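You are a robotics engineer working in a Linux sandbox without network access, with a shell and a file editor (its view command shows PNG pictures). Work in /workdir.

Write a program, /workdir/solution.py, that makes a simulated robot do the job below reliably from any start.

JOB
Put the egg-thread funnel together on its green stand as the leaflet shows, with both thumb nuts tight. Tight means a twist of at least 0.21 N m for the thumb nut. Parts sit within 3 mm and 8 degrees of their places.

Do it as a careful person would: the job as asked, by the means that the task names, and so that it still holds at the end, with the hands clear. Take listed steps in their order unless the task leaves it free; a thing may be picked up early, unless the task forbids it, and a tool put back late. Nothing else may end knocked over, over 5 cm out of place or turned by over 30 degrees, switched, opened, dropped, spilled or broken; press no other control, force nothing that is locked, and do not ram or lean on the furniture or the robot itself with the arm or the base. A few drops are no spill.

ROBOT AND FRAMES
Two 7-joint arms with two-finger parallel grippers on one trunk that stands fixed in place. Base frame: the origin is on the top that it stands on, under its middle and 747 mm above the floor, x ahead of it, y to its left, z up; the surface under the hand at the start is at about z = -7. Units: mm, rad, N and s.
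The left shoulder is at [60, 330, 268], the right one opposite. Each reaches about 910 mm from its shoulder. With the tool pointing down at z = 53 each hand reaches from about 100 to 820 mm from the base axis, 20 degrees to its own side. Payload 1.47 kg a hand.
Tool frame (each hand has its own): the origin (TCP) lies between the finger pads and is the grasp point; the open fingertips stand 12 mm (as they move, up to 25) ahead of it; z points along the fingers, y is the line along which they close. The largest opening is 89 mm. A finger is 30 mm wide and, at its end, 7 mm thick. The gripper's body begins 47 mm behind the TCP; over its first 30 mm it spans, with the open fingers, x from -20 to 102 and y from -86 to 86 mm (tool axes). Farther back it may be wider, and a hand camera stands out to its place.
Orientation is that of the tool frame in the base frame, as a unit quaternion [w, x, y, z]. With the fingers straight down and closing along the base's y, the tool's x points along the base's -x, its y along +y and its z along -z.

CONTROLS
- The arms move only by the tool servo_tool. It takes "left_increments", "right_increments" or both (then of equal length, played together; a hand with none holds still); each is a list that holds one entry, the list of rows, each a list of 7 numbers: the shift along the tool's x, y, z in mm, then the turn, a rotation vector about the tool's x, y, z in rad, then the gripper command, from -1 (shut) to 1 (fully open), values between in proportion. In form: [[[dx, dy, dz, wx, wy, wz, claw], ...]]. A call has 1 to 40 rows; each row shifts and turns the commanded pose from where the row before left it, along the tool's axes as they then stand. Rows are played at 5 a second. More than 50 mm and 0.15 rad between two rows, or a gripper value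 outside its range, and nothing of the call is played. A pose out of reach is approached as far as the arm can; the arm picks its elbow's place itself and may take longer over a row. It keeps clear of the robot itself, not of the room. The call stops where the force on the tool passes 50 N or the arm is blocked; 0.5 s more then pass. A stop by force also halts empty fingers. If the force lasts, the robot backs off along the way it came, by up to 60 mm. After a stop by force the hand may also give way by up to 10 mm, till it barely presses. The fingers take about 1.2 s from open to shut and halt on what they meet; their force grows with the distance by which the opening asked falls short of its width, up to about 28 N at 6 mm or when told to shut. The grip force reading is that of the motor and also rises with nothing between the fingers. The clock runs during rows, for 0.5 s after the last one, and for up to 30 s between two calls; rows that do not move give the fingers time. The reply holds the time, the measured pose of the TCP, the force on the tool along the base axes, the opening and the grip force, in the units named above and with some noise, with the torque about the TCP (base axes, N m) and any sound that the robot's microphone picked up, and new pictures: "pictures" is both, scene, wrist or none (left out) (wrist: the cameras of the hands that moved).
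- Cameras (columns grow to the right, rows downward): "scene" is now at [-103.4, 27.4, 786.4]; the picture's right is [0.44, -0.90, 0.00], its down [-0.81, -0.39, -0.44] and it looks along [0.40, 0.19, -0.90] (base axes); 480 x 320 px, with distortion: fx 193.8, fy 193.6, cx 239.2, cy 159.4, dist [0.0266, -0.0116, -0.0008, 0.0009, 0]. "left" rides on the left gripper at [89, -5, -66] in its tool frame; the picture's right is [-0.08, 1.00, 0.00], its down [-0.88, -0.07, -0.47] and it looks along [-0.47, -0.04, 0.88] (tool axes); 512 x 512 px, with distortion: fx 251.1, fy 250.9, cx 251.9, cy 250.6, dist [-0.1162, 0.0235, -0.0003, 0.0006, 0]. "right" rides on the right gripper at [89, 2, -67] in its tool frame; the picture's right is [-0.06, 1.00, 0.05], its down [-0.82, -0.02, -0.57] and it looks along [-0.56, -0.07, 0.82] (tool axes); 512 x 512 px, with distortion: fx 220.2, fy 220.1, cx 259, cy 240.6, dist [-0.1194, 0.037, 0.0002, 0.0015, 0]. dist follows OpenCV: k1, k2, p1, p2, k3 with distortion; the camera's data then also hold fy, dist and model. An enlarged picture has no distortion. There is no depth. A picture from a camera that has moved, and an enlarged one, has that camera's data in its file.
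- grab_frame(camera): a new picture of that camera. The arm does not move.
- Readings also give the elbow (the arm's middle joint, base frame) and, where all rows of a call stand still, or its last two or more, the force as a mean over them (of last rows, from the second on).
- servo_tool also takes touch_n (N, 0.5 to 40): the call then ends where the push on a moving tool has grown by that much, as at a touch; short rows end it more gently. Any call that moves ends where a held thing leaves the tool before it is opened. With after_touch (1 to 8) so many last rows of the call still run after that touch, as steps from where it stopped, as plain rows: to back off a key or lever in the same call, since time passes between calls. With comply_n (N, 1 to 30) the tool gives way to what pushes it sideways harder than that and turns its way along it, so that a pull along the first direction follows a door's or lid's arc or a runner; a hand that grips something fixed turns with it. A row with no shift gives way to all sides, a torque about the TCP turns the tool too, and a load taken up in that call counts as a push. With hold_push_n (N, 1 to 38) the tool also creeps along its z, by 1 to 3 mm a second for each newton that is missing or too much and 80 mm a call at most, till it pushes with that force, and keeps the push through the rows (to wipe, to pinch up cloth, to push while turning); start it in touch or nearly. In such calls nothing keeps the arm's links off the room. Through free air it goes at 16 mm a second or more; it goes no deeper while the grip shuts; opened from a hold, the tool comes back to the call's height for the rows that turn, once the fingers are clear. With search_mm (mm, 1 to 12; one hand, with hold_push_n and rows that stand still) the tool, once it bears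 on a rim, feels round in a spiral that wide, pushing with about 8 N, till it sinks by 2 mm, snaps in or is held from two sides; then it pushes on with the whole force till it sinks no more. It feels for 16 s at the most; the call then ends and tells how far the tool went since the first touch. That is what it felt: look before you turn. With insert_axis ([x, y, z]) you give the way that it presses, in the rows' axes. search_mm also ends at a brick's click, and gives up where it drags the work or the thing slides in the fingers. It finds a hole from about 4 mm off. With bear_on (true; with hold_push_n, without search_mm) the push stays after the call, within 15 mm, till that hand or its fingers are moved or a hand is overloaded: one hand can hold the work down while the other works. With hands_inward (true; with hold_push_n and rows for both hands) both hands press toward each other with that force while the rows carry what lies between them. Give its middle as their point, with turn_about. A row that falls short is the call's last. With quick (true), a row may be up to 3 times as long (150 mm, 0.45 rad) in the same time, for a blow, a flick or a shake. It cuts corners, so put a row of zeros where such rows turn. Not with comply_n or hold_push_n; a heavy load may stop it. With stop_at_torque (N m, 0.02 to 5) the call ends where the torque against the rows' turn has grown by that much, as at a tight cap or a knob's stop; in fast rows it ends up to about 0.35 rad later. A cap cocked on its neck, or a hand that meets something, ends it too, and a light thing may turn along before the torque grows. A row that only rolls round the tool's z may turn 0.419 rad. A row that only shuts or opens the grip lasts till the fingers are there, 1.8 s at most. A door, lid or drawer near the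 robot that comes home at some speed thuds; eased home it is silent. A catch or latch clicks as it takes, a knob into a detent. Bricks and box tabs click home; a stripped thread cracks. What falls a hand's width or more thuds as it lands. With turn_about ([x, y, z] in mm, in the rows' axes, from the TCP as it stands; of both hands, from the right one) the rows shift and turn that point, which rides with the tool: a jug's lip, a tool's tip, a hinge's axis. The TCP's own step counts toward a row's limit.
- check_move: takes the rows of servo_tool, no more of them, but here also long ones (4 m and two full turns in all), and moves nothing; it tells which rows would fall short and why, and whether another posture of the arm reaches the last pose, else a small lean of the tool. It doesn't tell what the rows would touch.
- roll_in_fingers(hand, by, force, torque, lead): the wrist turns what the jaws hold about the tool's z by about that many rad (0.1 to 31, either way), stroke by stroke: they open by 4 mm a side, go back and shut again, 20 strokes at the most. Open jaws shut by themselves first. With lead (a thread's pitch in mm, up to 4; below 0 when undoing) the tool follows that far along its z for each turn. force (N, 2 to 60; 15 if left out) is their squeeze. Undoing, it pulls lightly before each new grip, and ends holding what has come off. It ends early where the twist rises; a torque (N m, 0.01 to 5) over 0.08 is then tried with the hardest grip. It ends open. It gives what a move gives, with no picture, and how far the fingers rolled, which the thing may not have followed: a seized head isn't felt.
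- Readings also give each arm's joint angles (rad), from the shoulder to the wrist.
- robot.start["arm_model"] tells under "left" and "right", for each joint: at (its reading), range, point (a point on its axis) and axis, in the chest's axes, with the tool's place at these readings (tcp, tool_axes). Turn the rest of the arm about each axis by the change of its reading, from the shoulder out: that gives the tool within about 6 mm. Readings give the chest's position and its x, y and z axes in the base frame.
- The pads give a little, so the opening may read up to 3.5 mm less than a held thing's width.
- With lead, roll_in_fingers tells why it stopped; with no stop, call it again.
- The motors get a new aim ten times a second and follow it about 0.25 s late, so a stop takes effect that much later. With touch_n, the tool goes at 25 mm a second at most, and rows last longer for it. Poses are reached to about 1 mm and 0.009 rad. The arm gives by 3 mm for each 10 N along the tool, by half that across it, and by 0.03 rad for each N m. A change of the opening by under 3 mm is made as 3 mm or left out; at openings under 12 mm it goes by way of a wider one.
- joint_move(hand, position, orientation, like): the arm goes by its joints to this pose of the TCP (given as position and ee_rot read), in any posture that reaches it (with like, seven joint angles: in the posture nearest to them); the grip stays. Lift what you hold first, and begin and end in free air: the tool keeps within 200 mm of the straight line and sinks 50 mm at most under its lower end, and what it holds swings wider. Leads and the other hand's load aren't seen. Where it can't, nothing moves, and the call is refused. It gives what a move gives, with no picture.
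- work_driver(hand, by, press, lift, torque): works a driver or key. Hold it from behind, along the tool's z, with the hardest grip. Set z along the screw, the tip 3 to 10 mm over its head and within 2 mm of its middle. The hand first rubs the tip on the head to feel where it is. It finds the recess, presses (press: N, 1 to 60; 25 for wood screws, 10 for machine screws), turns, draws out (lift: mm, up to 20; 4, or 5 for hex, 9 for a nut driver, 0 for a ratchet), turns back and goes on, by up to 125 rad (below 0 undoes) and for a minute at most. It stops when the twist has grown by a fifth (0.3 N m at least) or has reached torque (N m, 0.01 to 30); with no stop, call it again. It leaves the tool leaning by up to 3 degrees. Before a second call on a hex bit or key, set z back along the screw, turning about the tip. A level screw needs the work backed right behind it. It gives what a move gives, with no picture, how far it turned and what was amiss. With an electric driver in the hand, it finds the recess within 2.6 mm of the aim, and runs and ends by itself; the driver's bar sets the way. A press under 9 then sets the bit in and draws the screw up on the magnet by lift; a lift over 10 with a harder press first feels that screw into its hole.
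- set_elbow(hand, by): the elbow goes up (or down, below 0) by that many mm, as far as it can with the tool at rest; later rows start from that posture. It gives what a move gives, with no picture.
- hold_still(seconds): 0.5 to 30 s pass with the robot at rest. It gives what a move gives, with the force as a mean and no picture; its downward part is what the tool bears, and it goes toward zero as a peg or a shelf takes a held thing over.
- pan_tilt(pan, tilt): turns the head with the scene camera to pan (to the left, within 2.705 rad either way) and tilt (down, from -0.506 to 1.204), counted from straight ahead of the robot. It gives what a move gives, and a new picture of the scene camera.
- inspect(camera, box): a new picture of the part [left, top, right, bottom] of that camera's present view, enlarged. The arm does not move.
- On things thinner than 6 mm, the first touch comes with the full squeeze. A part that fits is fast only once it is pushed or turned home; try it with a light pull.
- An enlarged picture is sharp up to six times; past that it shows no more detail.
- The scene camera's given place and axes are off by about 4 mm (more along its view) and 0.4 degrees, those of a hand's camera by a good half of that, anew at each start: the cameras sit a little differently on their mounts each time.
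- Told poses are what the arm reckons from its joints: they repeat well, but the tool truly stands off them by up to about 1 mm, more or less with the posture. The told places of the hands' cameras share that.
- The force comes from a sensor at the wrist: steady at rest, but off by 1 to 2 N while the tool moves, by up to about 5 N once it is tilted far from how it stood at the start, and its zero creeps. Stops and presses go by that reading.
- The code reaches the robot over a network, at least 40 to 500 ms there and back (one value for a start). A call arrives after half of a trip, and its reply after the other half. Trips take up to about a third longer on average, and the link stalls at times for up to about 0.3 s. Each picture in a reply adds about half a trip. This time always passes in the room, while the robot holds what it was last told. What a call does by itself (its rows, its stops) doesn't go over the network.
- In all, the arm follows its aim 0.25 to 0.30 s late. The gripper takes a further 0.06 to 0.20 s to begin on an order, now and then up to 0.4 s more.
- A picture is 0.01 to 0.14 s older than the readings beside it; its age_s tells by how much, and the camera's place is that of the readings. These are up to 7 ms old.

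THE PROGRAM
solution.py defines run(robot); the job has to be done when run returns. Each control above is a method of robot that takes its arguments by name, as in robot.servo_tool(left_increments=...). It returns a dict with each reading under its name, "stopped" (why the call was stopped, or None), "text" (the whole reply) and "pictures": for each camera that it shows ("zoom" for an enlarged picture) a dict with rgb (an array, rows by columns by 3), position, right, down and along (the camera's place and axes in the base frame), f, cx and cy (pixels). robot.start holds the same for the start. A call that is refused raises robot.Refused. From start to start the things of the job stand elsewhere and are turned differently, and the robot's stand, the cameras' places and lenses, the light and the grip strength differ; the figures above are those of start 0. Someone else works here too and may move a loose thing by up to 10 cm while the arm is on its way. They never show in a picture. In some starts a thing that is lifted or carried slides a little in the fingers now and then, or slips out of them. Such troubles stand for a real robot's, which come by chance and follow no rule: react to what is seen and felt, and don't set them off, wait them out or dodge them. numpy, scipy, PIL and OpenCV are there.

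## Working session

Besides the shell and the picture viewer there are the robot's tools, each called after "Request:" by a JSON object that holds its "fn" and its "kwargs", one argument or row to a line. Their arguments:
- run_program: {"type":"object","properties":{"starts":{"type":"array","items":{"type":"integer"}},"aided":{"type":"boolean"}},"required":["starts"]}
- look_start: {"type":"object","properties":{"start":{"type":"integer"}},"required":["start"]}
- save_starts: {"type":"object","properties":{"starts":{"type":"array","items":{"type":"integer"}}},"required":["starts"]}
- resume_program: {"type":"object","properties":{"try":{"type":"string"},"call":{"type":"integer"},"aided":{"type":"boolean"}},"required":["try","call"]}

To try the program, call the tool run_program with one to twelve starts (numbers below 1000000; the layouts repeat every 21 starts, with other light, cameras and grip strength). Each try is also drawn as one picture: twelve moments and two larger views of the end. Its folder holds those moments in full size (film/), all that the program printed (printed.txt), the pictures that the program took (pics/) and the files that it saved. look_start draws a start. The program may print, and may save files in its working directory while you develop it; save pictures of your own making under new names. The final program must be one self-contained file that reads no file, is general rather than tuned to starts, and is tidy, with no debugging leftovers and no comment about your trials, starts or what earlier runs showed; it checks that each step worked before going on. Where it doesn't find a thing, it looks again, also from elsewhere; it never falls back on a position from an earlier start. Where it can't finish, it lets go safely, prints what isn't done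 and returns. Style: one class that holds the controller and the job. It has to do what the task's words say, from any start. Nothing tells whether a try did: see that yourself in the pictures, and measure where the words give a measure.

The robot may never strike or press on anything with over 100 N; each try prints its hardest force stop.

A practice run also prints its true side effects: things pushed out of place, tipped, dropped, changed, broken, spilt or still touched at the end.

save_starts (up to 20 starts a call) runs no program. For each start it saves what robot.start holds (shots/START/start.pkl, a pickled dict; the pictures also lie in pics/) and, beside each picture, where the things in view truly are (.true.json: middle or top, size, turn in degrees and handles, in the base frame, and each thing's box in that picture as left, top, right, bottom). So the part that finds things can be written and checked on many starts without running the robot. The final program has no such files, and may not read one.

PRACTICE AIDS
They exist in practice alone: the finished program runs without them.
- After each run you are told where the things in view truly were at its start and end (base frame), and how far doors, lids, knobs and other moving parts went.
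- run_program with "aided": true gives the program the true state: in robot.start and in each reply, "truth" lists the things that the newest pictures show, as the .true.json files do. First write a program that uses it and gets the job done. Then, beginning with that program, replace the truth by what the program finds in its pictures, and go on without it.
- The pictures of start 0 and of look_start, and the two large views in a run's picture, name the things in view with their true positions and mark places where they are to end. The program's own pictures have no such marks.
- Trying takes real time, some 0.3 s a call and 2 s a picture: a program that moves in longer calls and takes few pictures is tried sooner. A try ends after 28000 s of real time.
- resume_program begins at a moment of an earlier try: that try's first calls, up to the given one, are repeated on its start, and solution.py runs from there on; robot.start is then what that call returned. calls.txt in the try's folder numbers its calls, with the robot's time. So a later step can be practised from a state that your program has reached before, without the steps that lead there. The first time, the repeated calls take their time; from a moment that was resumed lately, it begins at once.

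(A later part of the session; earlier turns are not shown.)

```bash
cd /workdir && ls src && wc -l src/*.py && cat src/g_find.py
```

```text
a_geometry.py
b_arm.py
build.py
c_things.py
d_sight.py
e_fit.py
f_motion.py
g_find.py
h_plan.py
i_work.py
z_run.py
  171 src/a_geometry.py
  161 src/b_arm.py
    4 src/build.py
  137 src/c_things.py
  136 src/d_sight.py
  158 src/e_fit.py
  289 src/f_motion.py
  197 src/g_find.py
  203 src/h_plan.py
  359 src/i_work.py
    4 src/z_run.py
 1819 total

    # Finding the things

    def of_kind(self, kind):
        return [thing for thing in self.things if thing.kind is kind]

    def screens(self, *but):
        """Everything that may hide something from a camera but what the views themselves know of."""
        return self.solids(*but)[3:]

    def guesses(self, kind, views, area, reach, count):
        """Scores and rough poses for a kind of thing, by its colour.

        The plate rest is guessed from what hides it, and a spout may also hang anywhere on the rack's edge.
        """
        if kind is REST:
            under = [shift(z=area[2, 3] - thing.pose[2, 3]) @ thing.pose
                     for thing in self.of_kind(PLATE) + self.of_kind(GASKET)]
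            return [(0.5, shift(*np.mean(under, 0)[:3, 3] - pose[:3, 3]) @ pose @ turn(z=yaw) @ shift(x))
                    for pose in under for yaw, x in zip(*grid(np.linspace(-0.3, 0.3, 5), (-12, 0, 12)))]
        edge, outward = rim(RACK.shape[0], 7)
        hooks = shift(*(edge + 5.7 * outward).T) @ turn(z=np.arctan2(outward[:, 1], outward[:, 0])) @ HANGING
        return ([guess for rest in kind.rests for guess in search(kind, rest, views, area, reach, count)]
                + [(0.42, rack.pose @ hook) for rack in self.of_kind(RACK) for hook in hooks if kind is SPOUT])

    def candidates(self, kind, views, guesses, slack):
        """A rating and a thing, fitted to the views, for each guess that doesn't end inside the table."""
        scene, rated = self.screens(), []
        for score, pose in guesses:
            thing = make_thing(kind, pose)
            fit([thing], views, scene, slack, np.array([0.5, 0.25, 0.1]) * kind.grain)
            if not self.surveyed or lowest(thing) > self.table[2, 3] - 3.5:
                rated.append((score + 2 * thing.support, thing))
        return rated

    def adopt(self, candidates, count):
        """Adds so many of the best candidates to the known things, but none that is inside another. Returns them."""
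        found = []
        for rating, thing in sorted(candidates, key=lambda pair: -pair[0]):
            core = np.r_[middle(thing) + 2 * UP, 2].reshape(1, 1, 4)
            spine = np.array([(band.x, band.y, (band.z0 + band.z1) / 2, 2) for band in thing.kind.shape])
            alike = [(other.kind.shape, other.pose) for other in self.of_kind(thing.kind)]
            if (len(found) < count and rating > 1 and clearance(core, self.screens(*self.seated())) > 0
                    and clearance(carried(thing.pose, np.vstack([spine, as_balls(thing.kind)])), alike) > -2.5):
                found.append(thing)
                self.things.append(thing)
        return found

    def missing(self, kind):
        return sum(entry is kind for entry in INVENTORY) - len(self.of_kind(kind))

    def prepare(self, views, known):
        """Readies views for a search by colour that leaves the known solids out."""
        for view in views:
            read_colours(view, self.table)
        for shape, pose in known:
            cover(views, shape, pose)

    def identify(self, kinds, views, area, reach=WHOLE_TABLE):
        """Adds to the known things those of these kinds that are missing and that the views show in an area."""
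        self.prepare(views, self.screens())
        for kind in filter(self.missing, kinds):
            guesses = self.guesses(kind, views, area, reach, 4 * self.missing(kind))
            candidates = self.candidates(kind, views, guesses, LOOSE if kind is LEAFLET else LEVEL)
            for thing in self.adopt(candidates, self.missing(kind)):
                cover(views, kind.shape, thing.pose)

    def calibrate(self, views, slack):
        """Finds how the cameras sit on the hands from the things in many views."""
        things = [thing for thing in self.things if thing.kind not in (LEAFLET, REST, SPOUT)]
        errors = fit(things, views, self.screens(*things), slack, (2.5, 1.5, 0.8), mount_slack=MOUNTED)
        for hand, arm in self.arms.items():
            arm.mount_error = arm.mount_error @ errors[hand]

    def settle(self, thing, limit=np.inf):
        """Lays a thing on the table in its nearest way of resting, if that is no farther off than a limit."""
        thing.pose = levelled(thing.kind, thing.pose)
        rest = min(thing.kind.rests, key=lambda rest: norm((self.table @ rest - thing.pose)[2] * (50, 50, 50, 1)))
        pose = thing.pose @ turn(*cross(rest[2, :3], thing.pose[2, :3]))
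        pose[2, 3] = rest[2, 3] + self.table[2, 3]
        if np.abs(placed(pose - thing.pose, skin(thing.kind.shape, 20))[:, 2]).max() < limit:
            thing.pose = pose

    def feel_table(self):
        """Takes the table's level by touching it with the fingertips."""
        for spot in self.free_spots():
            hand = HANDS[int(spot[1, 3] < 0)]
            tool = shift(*spot[:3, 3]) @ turn(y=np.pi) @ shift(z=-fingertip(self.opening(hand)))
            found = self.stance(hand, shift(z=np.linspace(0, HOVER, 4)) @ tool, self.solids())
            if found:
                self.go_to(Move(hand, tool, FLAT, None, None, *found))
                self.arms[hand].way_out = self.arms[hand].aim
                self.slide(hand, shift(z=8) @ tool)
                if not self.slide(hand, shift(z=-8) @ tool, 1.5, touch_n=2):
                    self.table[2, 3] += (self.tool(hand) - tool)[2, 3]
                return self.withdraw(hand)

    def close_ups(self, thing):
        """Views of a thing from close above, by each hand in three turns."""
        views = []
        for hand, yaw in product(HANDS, (-2.1, 0, 2.1)):
            tool = shift(*thing.pose[:3, 3] + 185 * UP) @ turn(z=yaw) @ turn(y=np.pi)
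            found = self.stance(hand, np.array([tool, tool]), self.solids())
            with suppress(RuntimeError):
                if found:
                    self.go_to(Move(hand, tool, FLAT, None, None, *found))
                    views.append(self.look(hand))
        return views

    def take_stock(self):
        """Looks the table over for the things, twice if some don't show, and measures where they are."""
        self.things, self.surveyed, views = [], False, []
        for hand in HANDS:
            self.slide(hand, shift(z=max(345 - self.tool(hand)[2, 3], 0)) @ self.tool(hand), 40)
            self.set_opening(hand, 30)
        self.find_table()
        self.choose_parks()
        self.table[2, 3] = -5
        for _ in range(2):
            if len(self.things) < len(INVENTORY):
                views += self.survey(self.table, 1000)
                self.identify((LEAFLET, STAND, GASKET, FUNNEL, PLATE, RACK, PAN, SIEVE, LID), views, self.table)
                if len(self.things) < 5:
                    raise RuntimeError("too few things were found")
                self.calibrate(views, LEVEL)
                on_table = [thing for thing in self.things if thing.kind.rests[-1] is FLAT]
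                self.table[2, 3] = np.median([thing.pose[2, 3] for thing in on_table])
                self.identify((REST, NUT, SPOUT), views, self.table)
        self.surveyed = True
        self.feel_table()
        for thing in self.things:
            if thing.kind is not LEAFLET:
                self.settle(thing)
        self.calibrate(views + [view for stand in self.of_kind(STAND) for view in self.close_ups(stand)], RESTING)
        return True

    def levels(self, place, radius):
        """Heights over the table of the tops round a place, on which something may have come to lie."""
        rims = [local(place, placed(pose, skin([band], 50)))
                for shape, pose in self.screens() for band in shape if not band.hole]
        return np.array([rim[:, 2].max() for rim in rims if norm(rim[:, :2]).min() < radius and rim[:, 2].max() < 200])

    def leads(self, kind, place, radius, last=()):
        """Where round a place a thing may be, on the table, on other things or as it last was, the best first."""
        views, reach = self.survey(place, radius), np.minimum(0.85 * radius, WHOLE_TABLE)
        self.prepare(views, self.screens())
        candidates = self.candidates(kind, views, self.guesses(kind, views, place, reach, 8), LEVEL)
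        self.prepare(views, [(thing.kind.shape, thing.pose) for thing in self.of_kind(LEAFLET) + self.of_kind(kind)])
        levels = np.unique(np.round(self.levels(place, radius) / kind.grain)) * kind.grain
        raised = [guess for level, rest in product(levels, kind.rests[:3])
                  for guess in search(kind, rest, views, shift(z=level) @ place, reach, 6)
                  if abs(clearance(carried(guess[1], as_balls(kind)), self.solids())) < kind.grain]
        raised = sorted(raised, key=lambda guess: -guess[0])[:20] + [(0.5, pose) for pose in last]
        candidates += self.candidates(kind, views, raised, LOOSE)
        return [thing for rating, thing in sorted(candidates, key=lambda pair: -pair[0]) if rating > 0.75]

    def find_again(self, kind, pose=None):
        """Looks for a thing round where it was last and then all over, and checks the leads in enlarged views."""
        places = [] if pose is None else [(shift(*pose[:2, 3], self.table[2, 3]), 210, [pose])]
        for place in places + [(self.table, 1000)]:
            leads = self.leads(kind, *place)
            for _ in range(5):
                if leads:
                    near = [norm(middle(lead) - middle(leads[0])) < 25 for lead in leads]
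                    spots = self.random.choice(placed(leads[0].pose, skin(kind.shape, 12)), 70)
                    views = self.tour(spots + 2 * UP, leads[0])
                    thing = best_fit(kind, [lead.pose for lead in compress(leads, near)], views, self.screens(), LOOSE)
                    if kind is NUT:
                        starts = [thing.pose] + tumbles(thing, self.table[2, 3])
                        thing = best_fit(kind, starts, views, self.screens(), LOOSE, enough=1)
                    rating = min(thing.support / (0.42 if is_round(kind) else 0.52), evidence(thing) / 30)
                    if self.adopt([(rating, thing)], 1):
                        return self.settle(thing, 3.5)
                    leads = list(compress(leads, np.logical_not(near)))
        print(f"The {kind.name} wasn't found.")

    def seated(self):
        return [thing for thing in self.things if thing.seated]

    def move_assembly(self, host, pose):
        """Gives the stand or a part on it a new pose, and takes the seated parts along."""
        change = pose @ inverse(host.pose)
        for thing in self.seated():
            thing.pose = change @ thing.pose
        host.pose = pose

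    def find_assembly(self):
        """Looks for the stand round where it was."""
        stand, known = self.of_kind(STAND)[0], self.things
        views = self.survey(stand.pose, 250)
        self.things = [thing for thing in known if not thing.seated and thing is not stand]
        self.identify([STAND], views, stand.pose, (140, 140))
        found, self.things, self.stand_in_doubt = self.of_kind(STAND), known, False
        for seen in found:
            self.settle(seen)
            reversed_ends = dot(seen.pose[:3, 0], stand.pose[:3, 0]) < 0
            self.move_assembly(stand, seen.pose @ turn(z=np.pi * reversed_ends))
```

```bash
cd /workdir && cat src/i_work.py src/z_run.py src/build.py dev/dbg.py
```

```text
    # Measuring at close range

    def can_slide(self, hand, goal):
        """Whether a straight way to the goal is clear for the arm, the hand and its load."""
        arm, way = self.arms[hand], [self.joints(hand)]
        for pose in shift(*np.outer((arm.aim - goal)[:3, 3], np.linspace(0.75, 0, 4))) @ goal:
            way.append(nearest(arm.chain, pose, way[-1]))
            if way[-1] is None or np.abs(way[-1] - way[-2]).max() > 0.5:
                return False
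        solids = self.solids()
        gaps = self.gaps(hand, np.array(way[1:]), self.tool_balls(hand), solids, self.body(other_hand(hand)))
        return gaps.min() > 5 and clearance(carried(goal[None], self.tool_balls(hand)), self.columns())[0] > 5

    def side_views(self, hand, aside, thing=None):
        """Views from both sides of where the hand is, of one thing if that is given."""
        centre, views = self.arms[hand].aim, []
        across = unit(centre[:3, 1] * (1, 1, 0))
        for side in (aside, -aside):
            for goal in shift(*side * across[:2], np.array([0, 40])) @ centre:
                if self.can_slide(hand, goal):
                    self.slide(hand, goal, 25)
                    views.append(self.look(hand, thing))
                    self.slide(hand, centre, 25)
                    break
        return views or [self.look(hand, thing)]

    def lose(self, thing, trouble):
        """Notes that a thing has to be looked for."""
        self.things = [other for other in self.things if other is not thing]
        self.lost.append(thing)
        raise RuntimeError(f"the {thing.kind.name} {trouble}")

    def on_stud(self, thing):
        return thing.kind is NUT and thing.pose[2, 2] > 0.95 and thing.pose[2, 3] - self.table[2, 3] > 100

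    def sight(self, hand, thing):
        """Measures where a loose thing lies, if it shows. Tells whether that is about where it was thought to be."""
        kind, centre, before = thing.kind, shift(*middle(thing)), thing.pose
        steady = before[2, 2] > 0.999 or (before[2, 2] < 0.5 and kind is SPOUT)
        slack = LEVEL if self.on_stud(thing) else RESTING if steady else TIPPING
        x, y, yaw = grid((0, -1, 1), (0, -1, 1), (0, -0.25, 0.25) if before[2, 2] < 0.5 else 0)
        starts = shift(x * kind.grain, y * kind.grain) @ centre @ turn(z=yaw) @ inverse(centre) @ before
        scene = [self.look(hand, thing)], self.screens(thing)
        seen = best_fit(kind, starts, *scene, slack)
        if kind is NUT and not self.on_stud(thing):
            tumbled = best_fit(kind, tumbles(seen, self.table[2, 3]), *scene, TIPPING, enough=1)
            seen = tumbled if tumbled.support > 0.55 and evidence(tumbled) > 1.4 * evidence(seen) else seen
        if seen.shown >= 12:
            if seen.support < 0.38:
                self.lose(thing, "isn't where it was")
            thing.pose = seen.pose
        return norm(placed(thing.pose - before, skin(kind.shape, 20))).max() < 7

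    def check_hold(self, hand):
        """Makes sure that the load is still between the fingers. A soft one shows only in the grip's force."""
        arm = self.arms[hand]
        thing, grip = arm.load, arm.load.kind.grip
        thing.pose = self.tool(hand) @ arm.grip
        fitting = (grip.squeezed or grip.width) - 3.5 < self.opening(hand) < grip.width + 4
        if not fitting or self.readings[hand + "_finger_force"] < 1:
            arm.load = None
            self.set_opening(hand, grip.width + 8)
            self.lose(thing, "isn't in the fingers")

    def sight_load(self, hand):
        """Measures how the load sits in the fingers, where it may have slid."""
        self.check_hold(hand)
        arm, view = self.arms[hand], self.look(hand, self.arms[hand].load)
        kind, tool, view.loads = as_held(arm.load.kind, self.opening(hand)), self.tool(hand), []
        x, z, pitch = grid((0, -0.8, 0.8), (0, 0.8, 1.6), (0, -0.2, 0.2))
        pivot = tool @ shift(z=fingertip(self.opening(hand)) - 5)
        starts = pivot @ shift(x * kind.grain, 0, z * kind.grain) @ turn(y=pitch) @ inverse(pivot) @ tool @ arm.grip
        seen = best_fit(kind, starts, [view], [], HELD, tool[:3, :3])
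        arm.sure = seen.support > 0.5
        if not arm.sure:
            raise RuntimeError(f"the {kind.name} doesn't show well in the fingers")
        change, arm.grip = inverse(arm.grip) @ inverse(tool) @ seen.pose, inverse(tool) @ seen.pose
        if norm(change[:3, 3]) > 3.5 or norm(turn_vector(change)) > 0.07:
            raise RuntimeError(f"the {kind.name} has slid in the fingers")

    def sight_host(self, host, views):
        """Measures where a part of the assembly is, and with it the whole. Tells whether it was there."""
        seen = make_thing(host.kind, host.pose)
        fit([seen], views, self.screens(host), STANDING, (3, 1.5, 0.8, 0.4))
        there = seen.support > 0.27
        if there:
            self.move_assembly(host, seen.pose)
        return there

    def is_home(self, thing, step):
        """Whether a part is where a step puts it. It can't be too deep, so more is forgiven that way."""
        pose = inverse(self.of_kind(step.host)[0].pose @ step.seat) @ thing.pose
        error = middle(make_thing(thing.kind, pose - FLAT))
        aligned = pose[2, 2] > 0.99 and (is_round(thing.kind) or abs(pose[0, 0]) > 0.999)
        return aligned and norm(error[:2]) < 3.3 and -7 < error[2] < 3.3

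    def check_seat(self, hand, thing, step):
        """Makes sure that a part sits in its place, if need be by a second look from both sides."""
        host, results = self.of_kind(step.host)[0], []
        on_host = inverse(host.pose) @ thing.pose
        self.sight_host(host, [self.look(hand)])
        thing.pose = host.pose @ on_host
        for again in (False, True):
            views = self.side_views(hand, 40, thing) if again else [self.look(hand, thing)]
            seen = best_fit(thing.kind, shift(z=np.array([0, 4, 8])) @ thing.pose, views, self.screens(thing), SEATED)
            results += [seen] if seen.support > 0.45 else []
            if results and self.is_home(results[-1], step):
                thing.seated = True
                return
        if not results:
            self.lose(thing, "isn't on its seat")
        thing.pose = results[-1].pose
        raise RuntimeError(f"the {thing.kind.name} doesn't sit right")

    # Handling

    def go_to(self, move):
        """Makes room for an arm's work and takes the arm to where that begins."""
        self.attempt = move.hand, move.pose @ move.hold
        self.park(other_hand(move.hand), self.park_gaps(move.hand, move.joints))
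        self.travel(move.hand, move.joints[-1])

    def reach_in(self, hand, tool, thing):
        """Takes a hand gently over the last stretch to a thing."""
        if not self.slide(hand, tool, 4, touch_n=4) and norm((self.tool(hand) - tool)[:3, 3]) > 2.5:
            raise RuntimeError(f"the fingers met something at the {thing.kind.name}")

    def let_go(self, hand, opening):
        arm = self.arms[hand]
        if arm.load:
            arm.load.pose, arm.load = self.tool(hand) @ arm.grip, None
        self.set_opening(hand, opening)

    def withdraw(self, hand):
        """Takes a hand back out of where it has reached in. If something holds it back, it lets go of that."""
        arm = self.arms[hand]
        way_out, arm.way_out = arm.way_out, None
        if way_out is not None and not self.slide(hand, way_out, 5, touch_n=12):
            self.let_go(hand, self.opening(hand) + 8)
            arm.way_out = way_out
            raise RuntimeError(f"the {hand} hand was held back")

    def pick(self, thing, grasp):
        """Picks a thing up after a look from afar and one from close by, unless it has moved."""
        hand, arm = grasp.hand, self.arms[grasp.hand]
        self.set_opening(hand, grasp.opening)
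        self.go_to(grasp)
        arm.way_out = arm.aim
        if not self.sight(hand, thing):
            return
        self.slide(hand, shift(*0.3 * grasp.way) @ thing.pose @ grasp.hold)
        self.sight(hand, thing)
        tool = thing.pose @ grasp.hold
        self.slide(hand, shift(*0.25 * grasp.way) @ tool)
        self.reach_in(hand, tool, thing)
        grip = inverse(self.tool(hand)) @ thing.pose
        grip[1, 3] = inverse(grasp.hold)[1, 3]
        if self.on_stud(thing):
            self.unscrew(hand)
        self.set_opening(hand, thing.kind.grip.squeezed)
        arm.load, arm.grip, arm.sure, arm.way_out = thing, grip, True, shift(*grasp.way) @ arm.aim
        self.check_hold(hand)
        self.withdraw(hand)
        self.check_hold(hand)

    def push(self, thing, move, push):
        """Pushes a thing along gently with the fingertips, unless it has moved. It then has to be looked for."""
        hand, arm = move.hand, self.arms[move.hand]
        self.set_opening(hand, move.opening)
        self.go_to(move)
        arm.way_out = arm.aim
        if self.sight(hand, thing):
            tool = thing.pose @ move.hold
            self.slide(hand, shift(*0.3 * move.way) @ tool)
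            self.reach_in(hand, tool, thing)
            self.slide(hand, push @ arm.aim, 4, touch_n=4)
            self.slide(hand, shift(z=1.5) @ tool, 8, touch_n=4)
            self.lose(thing, "was pushed out to make room for a grip")

    def lay_down(self, hand, step=None):
        """Lays the load on the table, if possible so that a new grip serves the step."""
        arm = self.arms[hand]
        thing, hold = arm.load, inverse(arm.grip)
        move = self.laying_down(thing, hand, hold, step) or self.laying_down(thing, hand, hold)
        if not move:
            raise RuntimeError(f"no place to lay the {thing.kind.name} down")
        self.go_to(move)
        self.check_hold(hand)
        arm.way_out = shift(z=40) @ arm.aim
        if self.slide(hand, shift(z=12) @ move.pose @ hold, touch_n=5):
            self.slide(hand, shift(z=-2) @ move.pose @ hold, 2, touch_n=2)
        self.let_go(hand, move.opening)
        self.settle(thing)
        self.withdraw(hand)

    def comes_off(self, hand):
        """Whether the nut in the fingers follows a light pull."""
        return self.slide(hand, shift(z=6) @ self.arms[hand].aim, 1, touch_n=7)

    def start_thread(self, hand):
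        """Gives the nut in the fingers a first stroke. If it has taken the thread, centres the open hand round it."""
        self.check_hold(hand)
        arm, start = self.arms[hand], self.arms[hand].aim
        turned = start @ arm.grip @ turn(z=-self.stroke(hand, self.joints(hand)))
        self.slide(hand, shift(z=-1) @ turned @ inverse(arm.grip), slack=8, stop_at_torque=SNUG)
        if self.comes_off(hand):
            raise RuntimeError("the thumb nut didn't take the thread")
        centre = (self.tool(hand) @ arm.grip)[:3, 3] + (fingertip(NUT.grip.width) + 7) * UP
        self.let_go(hand, NUT.grip.width + 10)
        self.slide(hand, shift(*centre) @ turn(z=np.arctan2(start[1, 0], start[0, 0])) @ turn(x=np.pi))

    def strokes(self, hand, way):
        """Grips a nut anew for each tool pose that it gives: the end of a stroke down (1) or up (-1) the thread.

        The hand keeps to where the stud draws it.
        """
        start, stroke = self.arms[hand].aim.copy(), self.stroke(hand, self.joints(hand), way)
        lead = THREAD_PITCH * stroke / (2 * np.pi)
        for travel in np.arange(lead, THREAD + 5, lead):
            self.set_opening(hand, 0)
            if self.opening(hand) < NUT.grip.width - 4:
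                return
            advance, gripped = shift(z=-way * min(travel, THREAD)), self.tool(hand)
            yield advance @ start @ turn(z=way * stroke)
            start[:2, 3] = (gripped + self.tool(hand))[:2, 3] / 2
            self.set_opening(hand, NUT.grip.width + 10)
            self.slide(hand, advance @ start)

    def tighten(self, hand):
        """Turns a snug nut on in small steps till it is firm or has long slipped in the fingers. Returns the twist."""
        torques = [0.0]
        while len(torques) < 21 and sum(torques[-3:]) / 3 < FIRM:
            self.slide(hand, self.arms[hand].aim @ turn(z=0.04))
            torques.append(self.readings[hand + "_wrist_torque"][2])
        return np.convolve(torques, np.ones(3) / 3).max()

    def screw_on(self, hand):
        """Turns the nut in the fingers down its stud. Tells whether it got tight, and not too soon."""
        self.start_thread(hand)
        top, snug = self.tool(hand)[2, 3], False
        for goal in self.strokes(hand, 1):
            if snug and self.tighten(hand) > TIGHT:
                return top - goal[2, 3] > THREAD / 2
            snug = not self.slide(hand, goal, slack=8, stop_at_torque=SNUG)
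        return False

    def unscrew(self, hand):
        """Turns a nut up its stud till it follows a light pull."""
        for goal in self.strokes(hand, -1):
            self.slide(hand, goal, slack=8)
            if self.comes_off(hand):
                return

    def lower(self, move, step, seat):
        """Lowers the load to its seat, and tries a little to each side where it catches on the way."""
        hand, hold, height = move.hand, inverse(self.arms[move.hand].grip), step.entry
        for x, y, yaw in FEELING:
            tool = seat @ shift(x, y) @ turn(z=yaw) @ hold
            if self.slide(hand, shift(z=height + 6) @ tool, 5, touch_n=6):
                self.slide(hand, shift(z=move.way[2] or -1.5) @ tool, 2.5, touch_n=3)
            height = (self.tool(hand) - tool)[2, 3]
            if height < step.drop + 1:
                return
        raise RuntimeError(f"the {step.kind.name} stopped {height:.0f} mm above its seat")

    def seat(self, move, step):
        """Brings the load over its seat, measures both, lowers it and checks how it sits."""
        hand, arm = move.hand, self.arms[move.hand]
        thing, host = arm.load, self.of_kind(step.host)[0]
        on_host = inverse(host.pose) @ move.pose
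        self.go_to(move)
        self.stand_in_doubt = not self.sight_host(host, self.side_views(hand, 30 if is_round(thing.kind) else 70))
        if self.stand_in_doubt:
            raise RuntimeError(f"the {host.kind.name} isn't where it was")
        self.sight_load(hand)
        seat = host.pose @ on_host
        arm.way_out = shift(z=step.entry + CLEAR) @ seat @ inverse(arm.grip)
        self.lower(move, step, seat)
        fast = step.kind is not NUT or self.screw_on(hand)
        self.let_go(hand, move.opening)
        thing.pose, arm.way_out = seat if fast else thing.pose, shift(z=60) @ arm.aim
        self.withdraw(hand)
        if not fast:
            raise RuntimeError(f"the {thing.kind.name} didn't get tight")
        self.check_seat(hand, thing, step)

    # The job

    def recover(self):
        """Gets the hands out of where they were and finds again what has been lost."""
        for hand, arm in self.arms.items():
            if arm.load:
                self.check_hold(hand)
            self.withdraw(hand)
        if self.stand_in_doubt:
            self.find_assembly()
        while self.lost:
            self.find_again(self.lost[-1].kind, self.lost[-1].pose)
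            self.lost.pop()

    def do_step(self, step):
        """Takes a step further from whatever state it is in. Tells whether it is done."""
        self.recover()
        for hand, arm in self.arms.items():
            if arm.load:
                move = arm.sure and self.seating(arm.load, hand, inverse(arm.grip), step)
                if move and self.misgivings(move.pose @ move.hold, hand) < 3:
                    self.seat(move, step)
                    return True
                self.lay_down(hand, step)
        if self.missing(step.host) or all(thing.seated for thing in self.of_kind(step.kind)):
            self.find_again(step.host if self.missing(step.host) else step.kind)
            return False
        loose = [thing for thing in self.of_kind(step.kind) if not thing.seated]
        for thing in loose:
            if step.kind is not NUT and self.is_home(thing, step):
                thing.seated = True
                return True
        seat = self.of_kind(step.host)[0].pose @ step.seat
        thing = min(loose, key=lambda thing: (norm((thing.pose - seat)[:3, 3]) > 40, thing.tries))
        thing.tries += 1
        grasp = self.plan_grasp(thing, step)
        if grasp:
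            self.pick(thing, grasp)
        elif thing.tries > 1:
            self.push(thing, *self.plan_push(thing, 70 * (thing.tries % 2)))
        return False

    def persist(self, work, *arguments, rounds):
        """Repeats a piece of work till it tells that it is done, or for too long. Tells whether it was done."""
        deadline = self.readings["clock"] + PATIENCE
        for _ in range(rounds):
            self.attempt = None
            try:
                if self.readings["clock"] < deadline and work(*arguments):
                    return True
            except (RuntimeError, self.robot.Refused) as trouble:
                print(f"Trying again: {trouble}.")
                self.failures += [] if self.attempt is None else [self.attempt]
        return False

    def leave(self, hand):
        """Puts down what a hand may still hold and takes it clear of the work."""
        self.withdraw(hand)
        if self.arms[hand].load:
            self.lay_down(hand)
        self.park(hand)
        return True

    def assemble(self):
        """Does the leaflet's steps in their order, and says what is left if one of them fails."""
        steps = list(STEPS)
        if self.persist(self.take_stock, rounds=3):
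            while steps and self.persist(self.do_step, steps[0], rounds=40):
                steps.pop(0)
            for hand in sorted(HANDS, key=lambda hand: self.tool(hand)[2, 3]):
                self.persist(self.leave, hand, rounds=3)
        print("Not done: " + ", ".join(step.kind.name for step in steps) if steps else "The funnel is together.")


def run(robot):
    FunnelAssembler(robot).assemble()
import sys,glob
extra=sys.argv[1:]
files=sorted(glob.glob('/workdir/src/[a-y]_*.py'))+(extra or ['/workdir/src/z_run.py'])
open('/workdir/solution.py','w').write(''.join(open(f).read() for f in files))


def run(robot):
    import pickle,time,traceback,copy,sys
    np.set_printoptions(precision=1,suppress=True,linewidth=200)
    RES=globals().get('RESUME')
    if RES:
        robot.start.update({k:v for k,v in RES['start'].items() if k not in robot.start or k=='pictures'})
    job=FunnelAssembler(robot); truth={}; log=open('log.txt','w'); n=[RES['n'] if RES else 0]; shots=[0]; fits=[]; allviews=[]
    NAME={'funnel':'copper funnel','spout':'brass spout','sieve':'yolk sieve','lid':'funnel lid','stand':'funnel stand'}
    def say(*a): print(n[0],*a,file=log,flush=True)
    call=job.call; hops=[]
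    def spy(control,**a):
        before=job.joints(a['hand']) if 'hand' in a else None
        try: r=call(control,**a)
        except robot.Refused as e: say('  REFUSED',control,str(e)[:150]); raise
        n[0]+=1
        if r.get('truth') is not None and r.get('pictures'): truth['now']=r['truth']
        if r.get('stopped') and 'changed by as much' not in r['stopped']: say('  STOP',control,r['stopped'][:200])
        if control=='joint_move': hops.append((n[0],a['hand'],before,a['like'],job.joints(a['hand'])))
        if control=='roll_in_fingers': say('  roll [',a['by'],r.get('fingers rolled'),r.get('strokes'),']',job.tool(a['hand'])[:3,3],job.joints(a['hand']),'w',job.opening(a['hand']),r[a['hand']+'_wrist_torque'])
        for line in (r.get('text') or '').split('\n'):
            if 'out of reach' in line: say('  SHORT',line[:250])
            if 'sound' in line or 'heard' in line or 'microphone' in line: say('  SOUND',line[:150])
        return r
    job.call=spy
    def err(th):
        tr=[t for t in truth.get('now',[]) if t['name']==NAME.get(th.kind.name,th.kind.name)]
        if not tr: return ''
        t=min(tr,key=lambda t:norm(middle(th)-t['centre']))
        return 'err %s tilt %.1f/%s'%(middle(th)-t['centre'],np.degrees(np.arccos(min(th.pose[2,2],1))),t['tilt'])
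    view=job.view
    def spy_view(camera,picture):
        v=view(camera,picture); v.file=shots[0]; shots[0]+=1; v.truth=truth.get('now'); v.n=n[0]
        allviews.append(dict({k:x for k,x in vars(v).items() if k not in('tone','hue','free','loads')},loads=[(plain_shape(sh),P) for sh,P in v.loads])); return v
    job.view=spy_view
    def plain_shape(sh): return [tuple(b) for b in sh]
    def state():
        idx=lambda t:next(i for i,o in enumerate(job.things) if o is t)
        return dict(things=[(t.kind.name,t.pose.copy(),t.seated,t.tries) for t in job.things],lost=[(t.kind.name,t.pose.copy()) for t in job.lost],failures=list(job.failures),table=job.table.copy(),readings={k:v for k,v in job.readings.items() if k not in('pictures','truth','text')},
          arms={h:dict(aim=a.aim,claw=a.claw,grip=a.grip,sure=a.sure,load=idx(a.load) if a.load else None,mount=a.mount,mount_error=a.mount_error,way_out=a.way_out) for h,a in job.arms.items()},truth=truth.get('now'))
    states={}
    plain=globals()['fit']; plain_best=globals()['best_fit']
    def note(who,before,th,views,scene,slack,rest,spreads=None):
        fits.append(dict(n=n[0],who=who,name=th.kind.name,shape=plain_shape(th.kind.shape),before=before,after=th.pose.copy(),support=th.support,scene=[(plain_shape(sh),P) for sh,P in scene],slack=slack,spreads=spreads,rest=rest,
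            views=[dict({k:x for k,x in vars(v).items() if k not in('tone','hue','free','loads')},loads=[(plain_shape(sh),P) for sh,P in v.loads]) for v in views]))
        if who!='candidates': say('  fit',who,th.kind.name,'sup %.2f'%th.support,'moved',middle(th)-middle(make_thing(th.kind,before)),np.degrees(turn_vector(th.pose@inverse(before))),err(th))
    def spy_fit(things,views,scene,slack,spreads,*a,**k):
        before=things[0].pose.copy(); r=plain(things,views,scene,slack,spreads,*a,**k); who=sys._getframe(1).f_code.co_name
        if job.surveyed and len(things)==1 and who!='best_fit': note(who,before,things[0],views,scene,slack,a,spreads)
        return r
    def spy_best(kind,poses,views,scene,slack,*a,**k):
        th=plain_best(kind,poses,views,scene,slack,*a,**k); note(sys._getframe(1).f_code.co_name,poses[0],th,views,scene,slack,a); return th
    globals()['fit']=spy_fit; globals()['best_fit']=spy_best
    def wrap(name,info):
        f=getattr(job,name)
        def g(*a,**k):
            say(name,info(*a),'t %.0f'%job.readings['clock']); states[(n[0],name)]=state()
            try: return f(*a,**k)
            except RuntimeError as e:
                if name in('do_step','take_stock','leave'): say('  ERROR',e); states[(n[0],'error')]=state()
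                raise
        setattr(job,name,g)
    pit=lambda T:'p%.0f'%np.degrees(np.arcsin(np.clip(T[2,0],-1,1)))
    wrap('pick',lambda t,g:'%s %s %s %s c%.1f w%.0f'%(t.kind.name,middle(t),g.hand,pit(t.pose@g.hold),g.cost,g.opening))
    wrap('push',lambda t,m,p:'%s %s %s %s w%.0f by %s'%(t.kind.name,middle(t),m.hand,(t.pose@m.hold)[:3,2],m.opening,p[:3,3]))
    wrap('seat',lambda m,s:'%s %s ^%.0f'%(s.kind.name,pit(m.pose@m.hold),m.way[2]))
    wrap('lay_down',lambda h,s=None:h)
    wrap('feel_table',lambda:job.table[2,3])
    wrap('take_stock',lambda:'')
    wrap('leave',lambda h:h)
    wrap('find_again',lambda k,p=None:k.name)
    wrap('find_assembly',lambda:'')
    ch=job.check_hold
    def spy_hold(h):
        if job.arms[h].load.kind is GASKET: say('  hold w %.1f f %.1f'%(job.opening(h),job.readings[h+'_finger_force']))
        ch(h)
    job.check_hold=spy_hold
    ad=job.adopt
    def spy_adopt(c,k):
        r=ad(c,k)
        if job.surveyed: say('  adopt',[('%.2f'%a,middle(t).round().tolist(),any(t is x for x in r)) for a,t in sorted(c,key=lambda p:-p[0])[:4]],[err(t) for t in r])
        return r
    job.adopt=spy_adopt
    fa=job.find_again; misses=[0]
    def spy_find(*a):
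        k=len(job.things); fa(*a); misses[0]+=len(job.things)==k
        if misses[0]>=2: raise KeyError('dev stop: not found twice')
    job.find_again=spy_find
    sl=job.slide
    strokes=[0]
    def spy_slide(h,goal,step=20.0,**k):
        r=sl(h,goal,step,**k)
        if 'stop_at_torque' in k:
            strokes[0]+=1
            if not r or strokes[0]%4==1: say('  roll [',strokes[0],r,job.tool(h)[:3,3],job.joints(h),job.readings[h+'_ft_force'],job.readings[h+'_wrist_torque'])
            if not r: strokes[0]=0
        if sys._getframe(1).f_code.co_name=='tighten': say('  tighten',job.readings[h+'_wrist_torque'])
        if sys._getframe(1).f_code.co_name in('start_thread','comes_off'): say('  thread',job.tool(h)[:3,3],job.readings[h+'_ft_force'])
        if k.get('touch_n')==3: say('  lower left %.1f'%(job.tool(h)-goal)[2,3],r,job.readings[h+'_ft_force'],job.readings[h+'_wrist_torque'])
        return r
    job.slide=spy_slide
    wrap('calibrate',lambda *a:'%.1f %d things'%(job.table[2,3],len(job.things)))
    wrap('do_step',lambda s:s.kind.name)
    wrap('let_go',lambda h,o:'w %.1f f %.1f z %.1f'%(job.opening(h),job.readings[h+'_finger_force'],job.tool(h)[2,3]-job.table[2,3]))
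    if RES:
        K={k.name:k for k in INVENTORY}; S=RES['state']; job.table=S['table']; job.surveyed=True; job.choose_parks(); job.failures=S['failures']
        for name,P,seated,tries in S['things']:
            t=make_thing(K[name],P); t.seated=seated; t.tries=min(tries,1); job.things.append(t)
        job.lost=[make_thing(K[name],P) for name,P in S['lost']]
        for h,a in S['arms'].items():
            vars(job.arms[h]).update(a); job.arms[h].load=None if a['load'] is None else job.things[a['load']]
        job.take_stock=lambda:True
        del STEPS[:sum(t.seated for t in job.things)]
        if RES.get('steps'): del STEPS[RES['steps']:]
    try:
        if RES and RES.get('code'): exec(RES['code'],dict(globals(),job=job,say=say,robot=robot,truth=truth))
        else: job.assemble()
    except Exception: print(traceback.format_exc()[-1500:]); say(traceback.format_exc())
    start={k:v for k,v in robot.start.items() if k in('arm_model','chest position')}
    start['pictures']={h:{k:(v if k!='rgb' else v.shape) for k,v in robot.start['pictures'][h].items()} for h in HANDS}
    pickle.dump(dict(views=allviews,hops=hops,states=states,fits=fits,start=start),open('dbg.pkl','wb'))
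    print('calls',n[0],'clock',job.readings['clock'])
```

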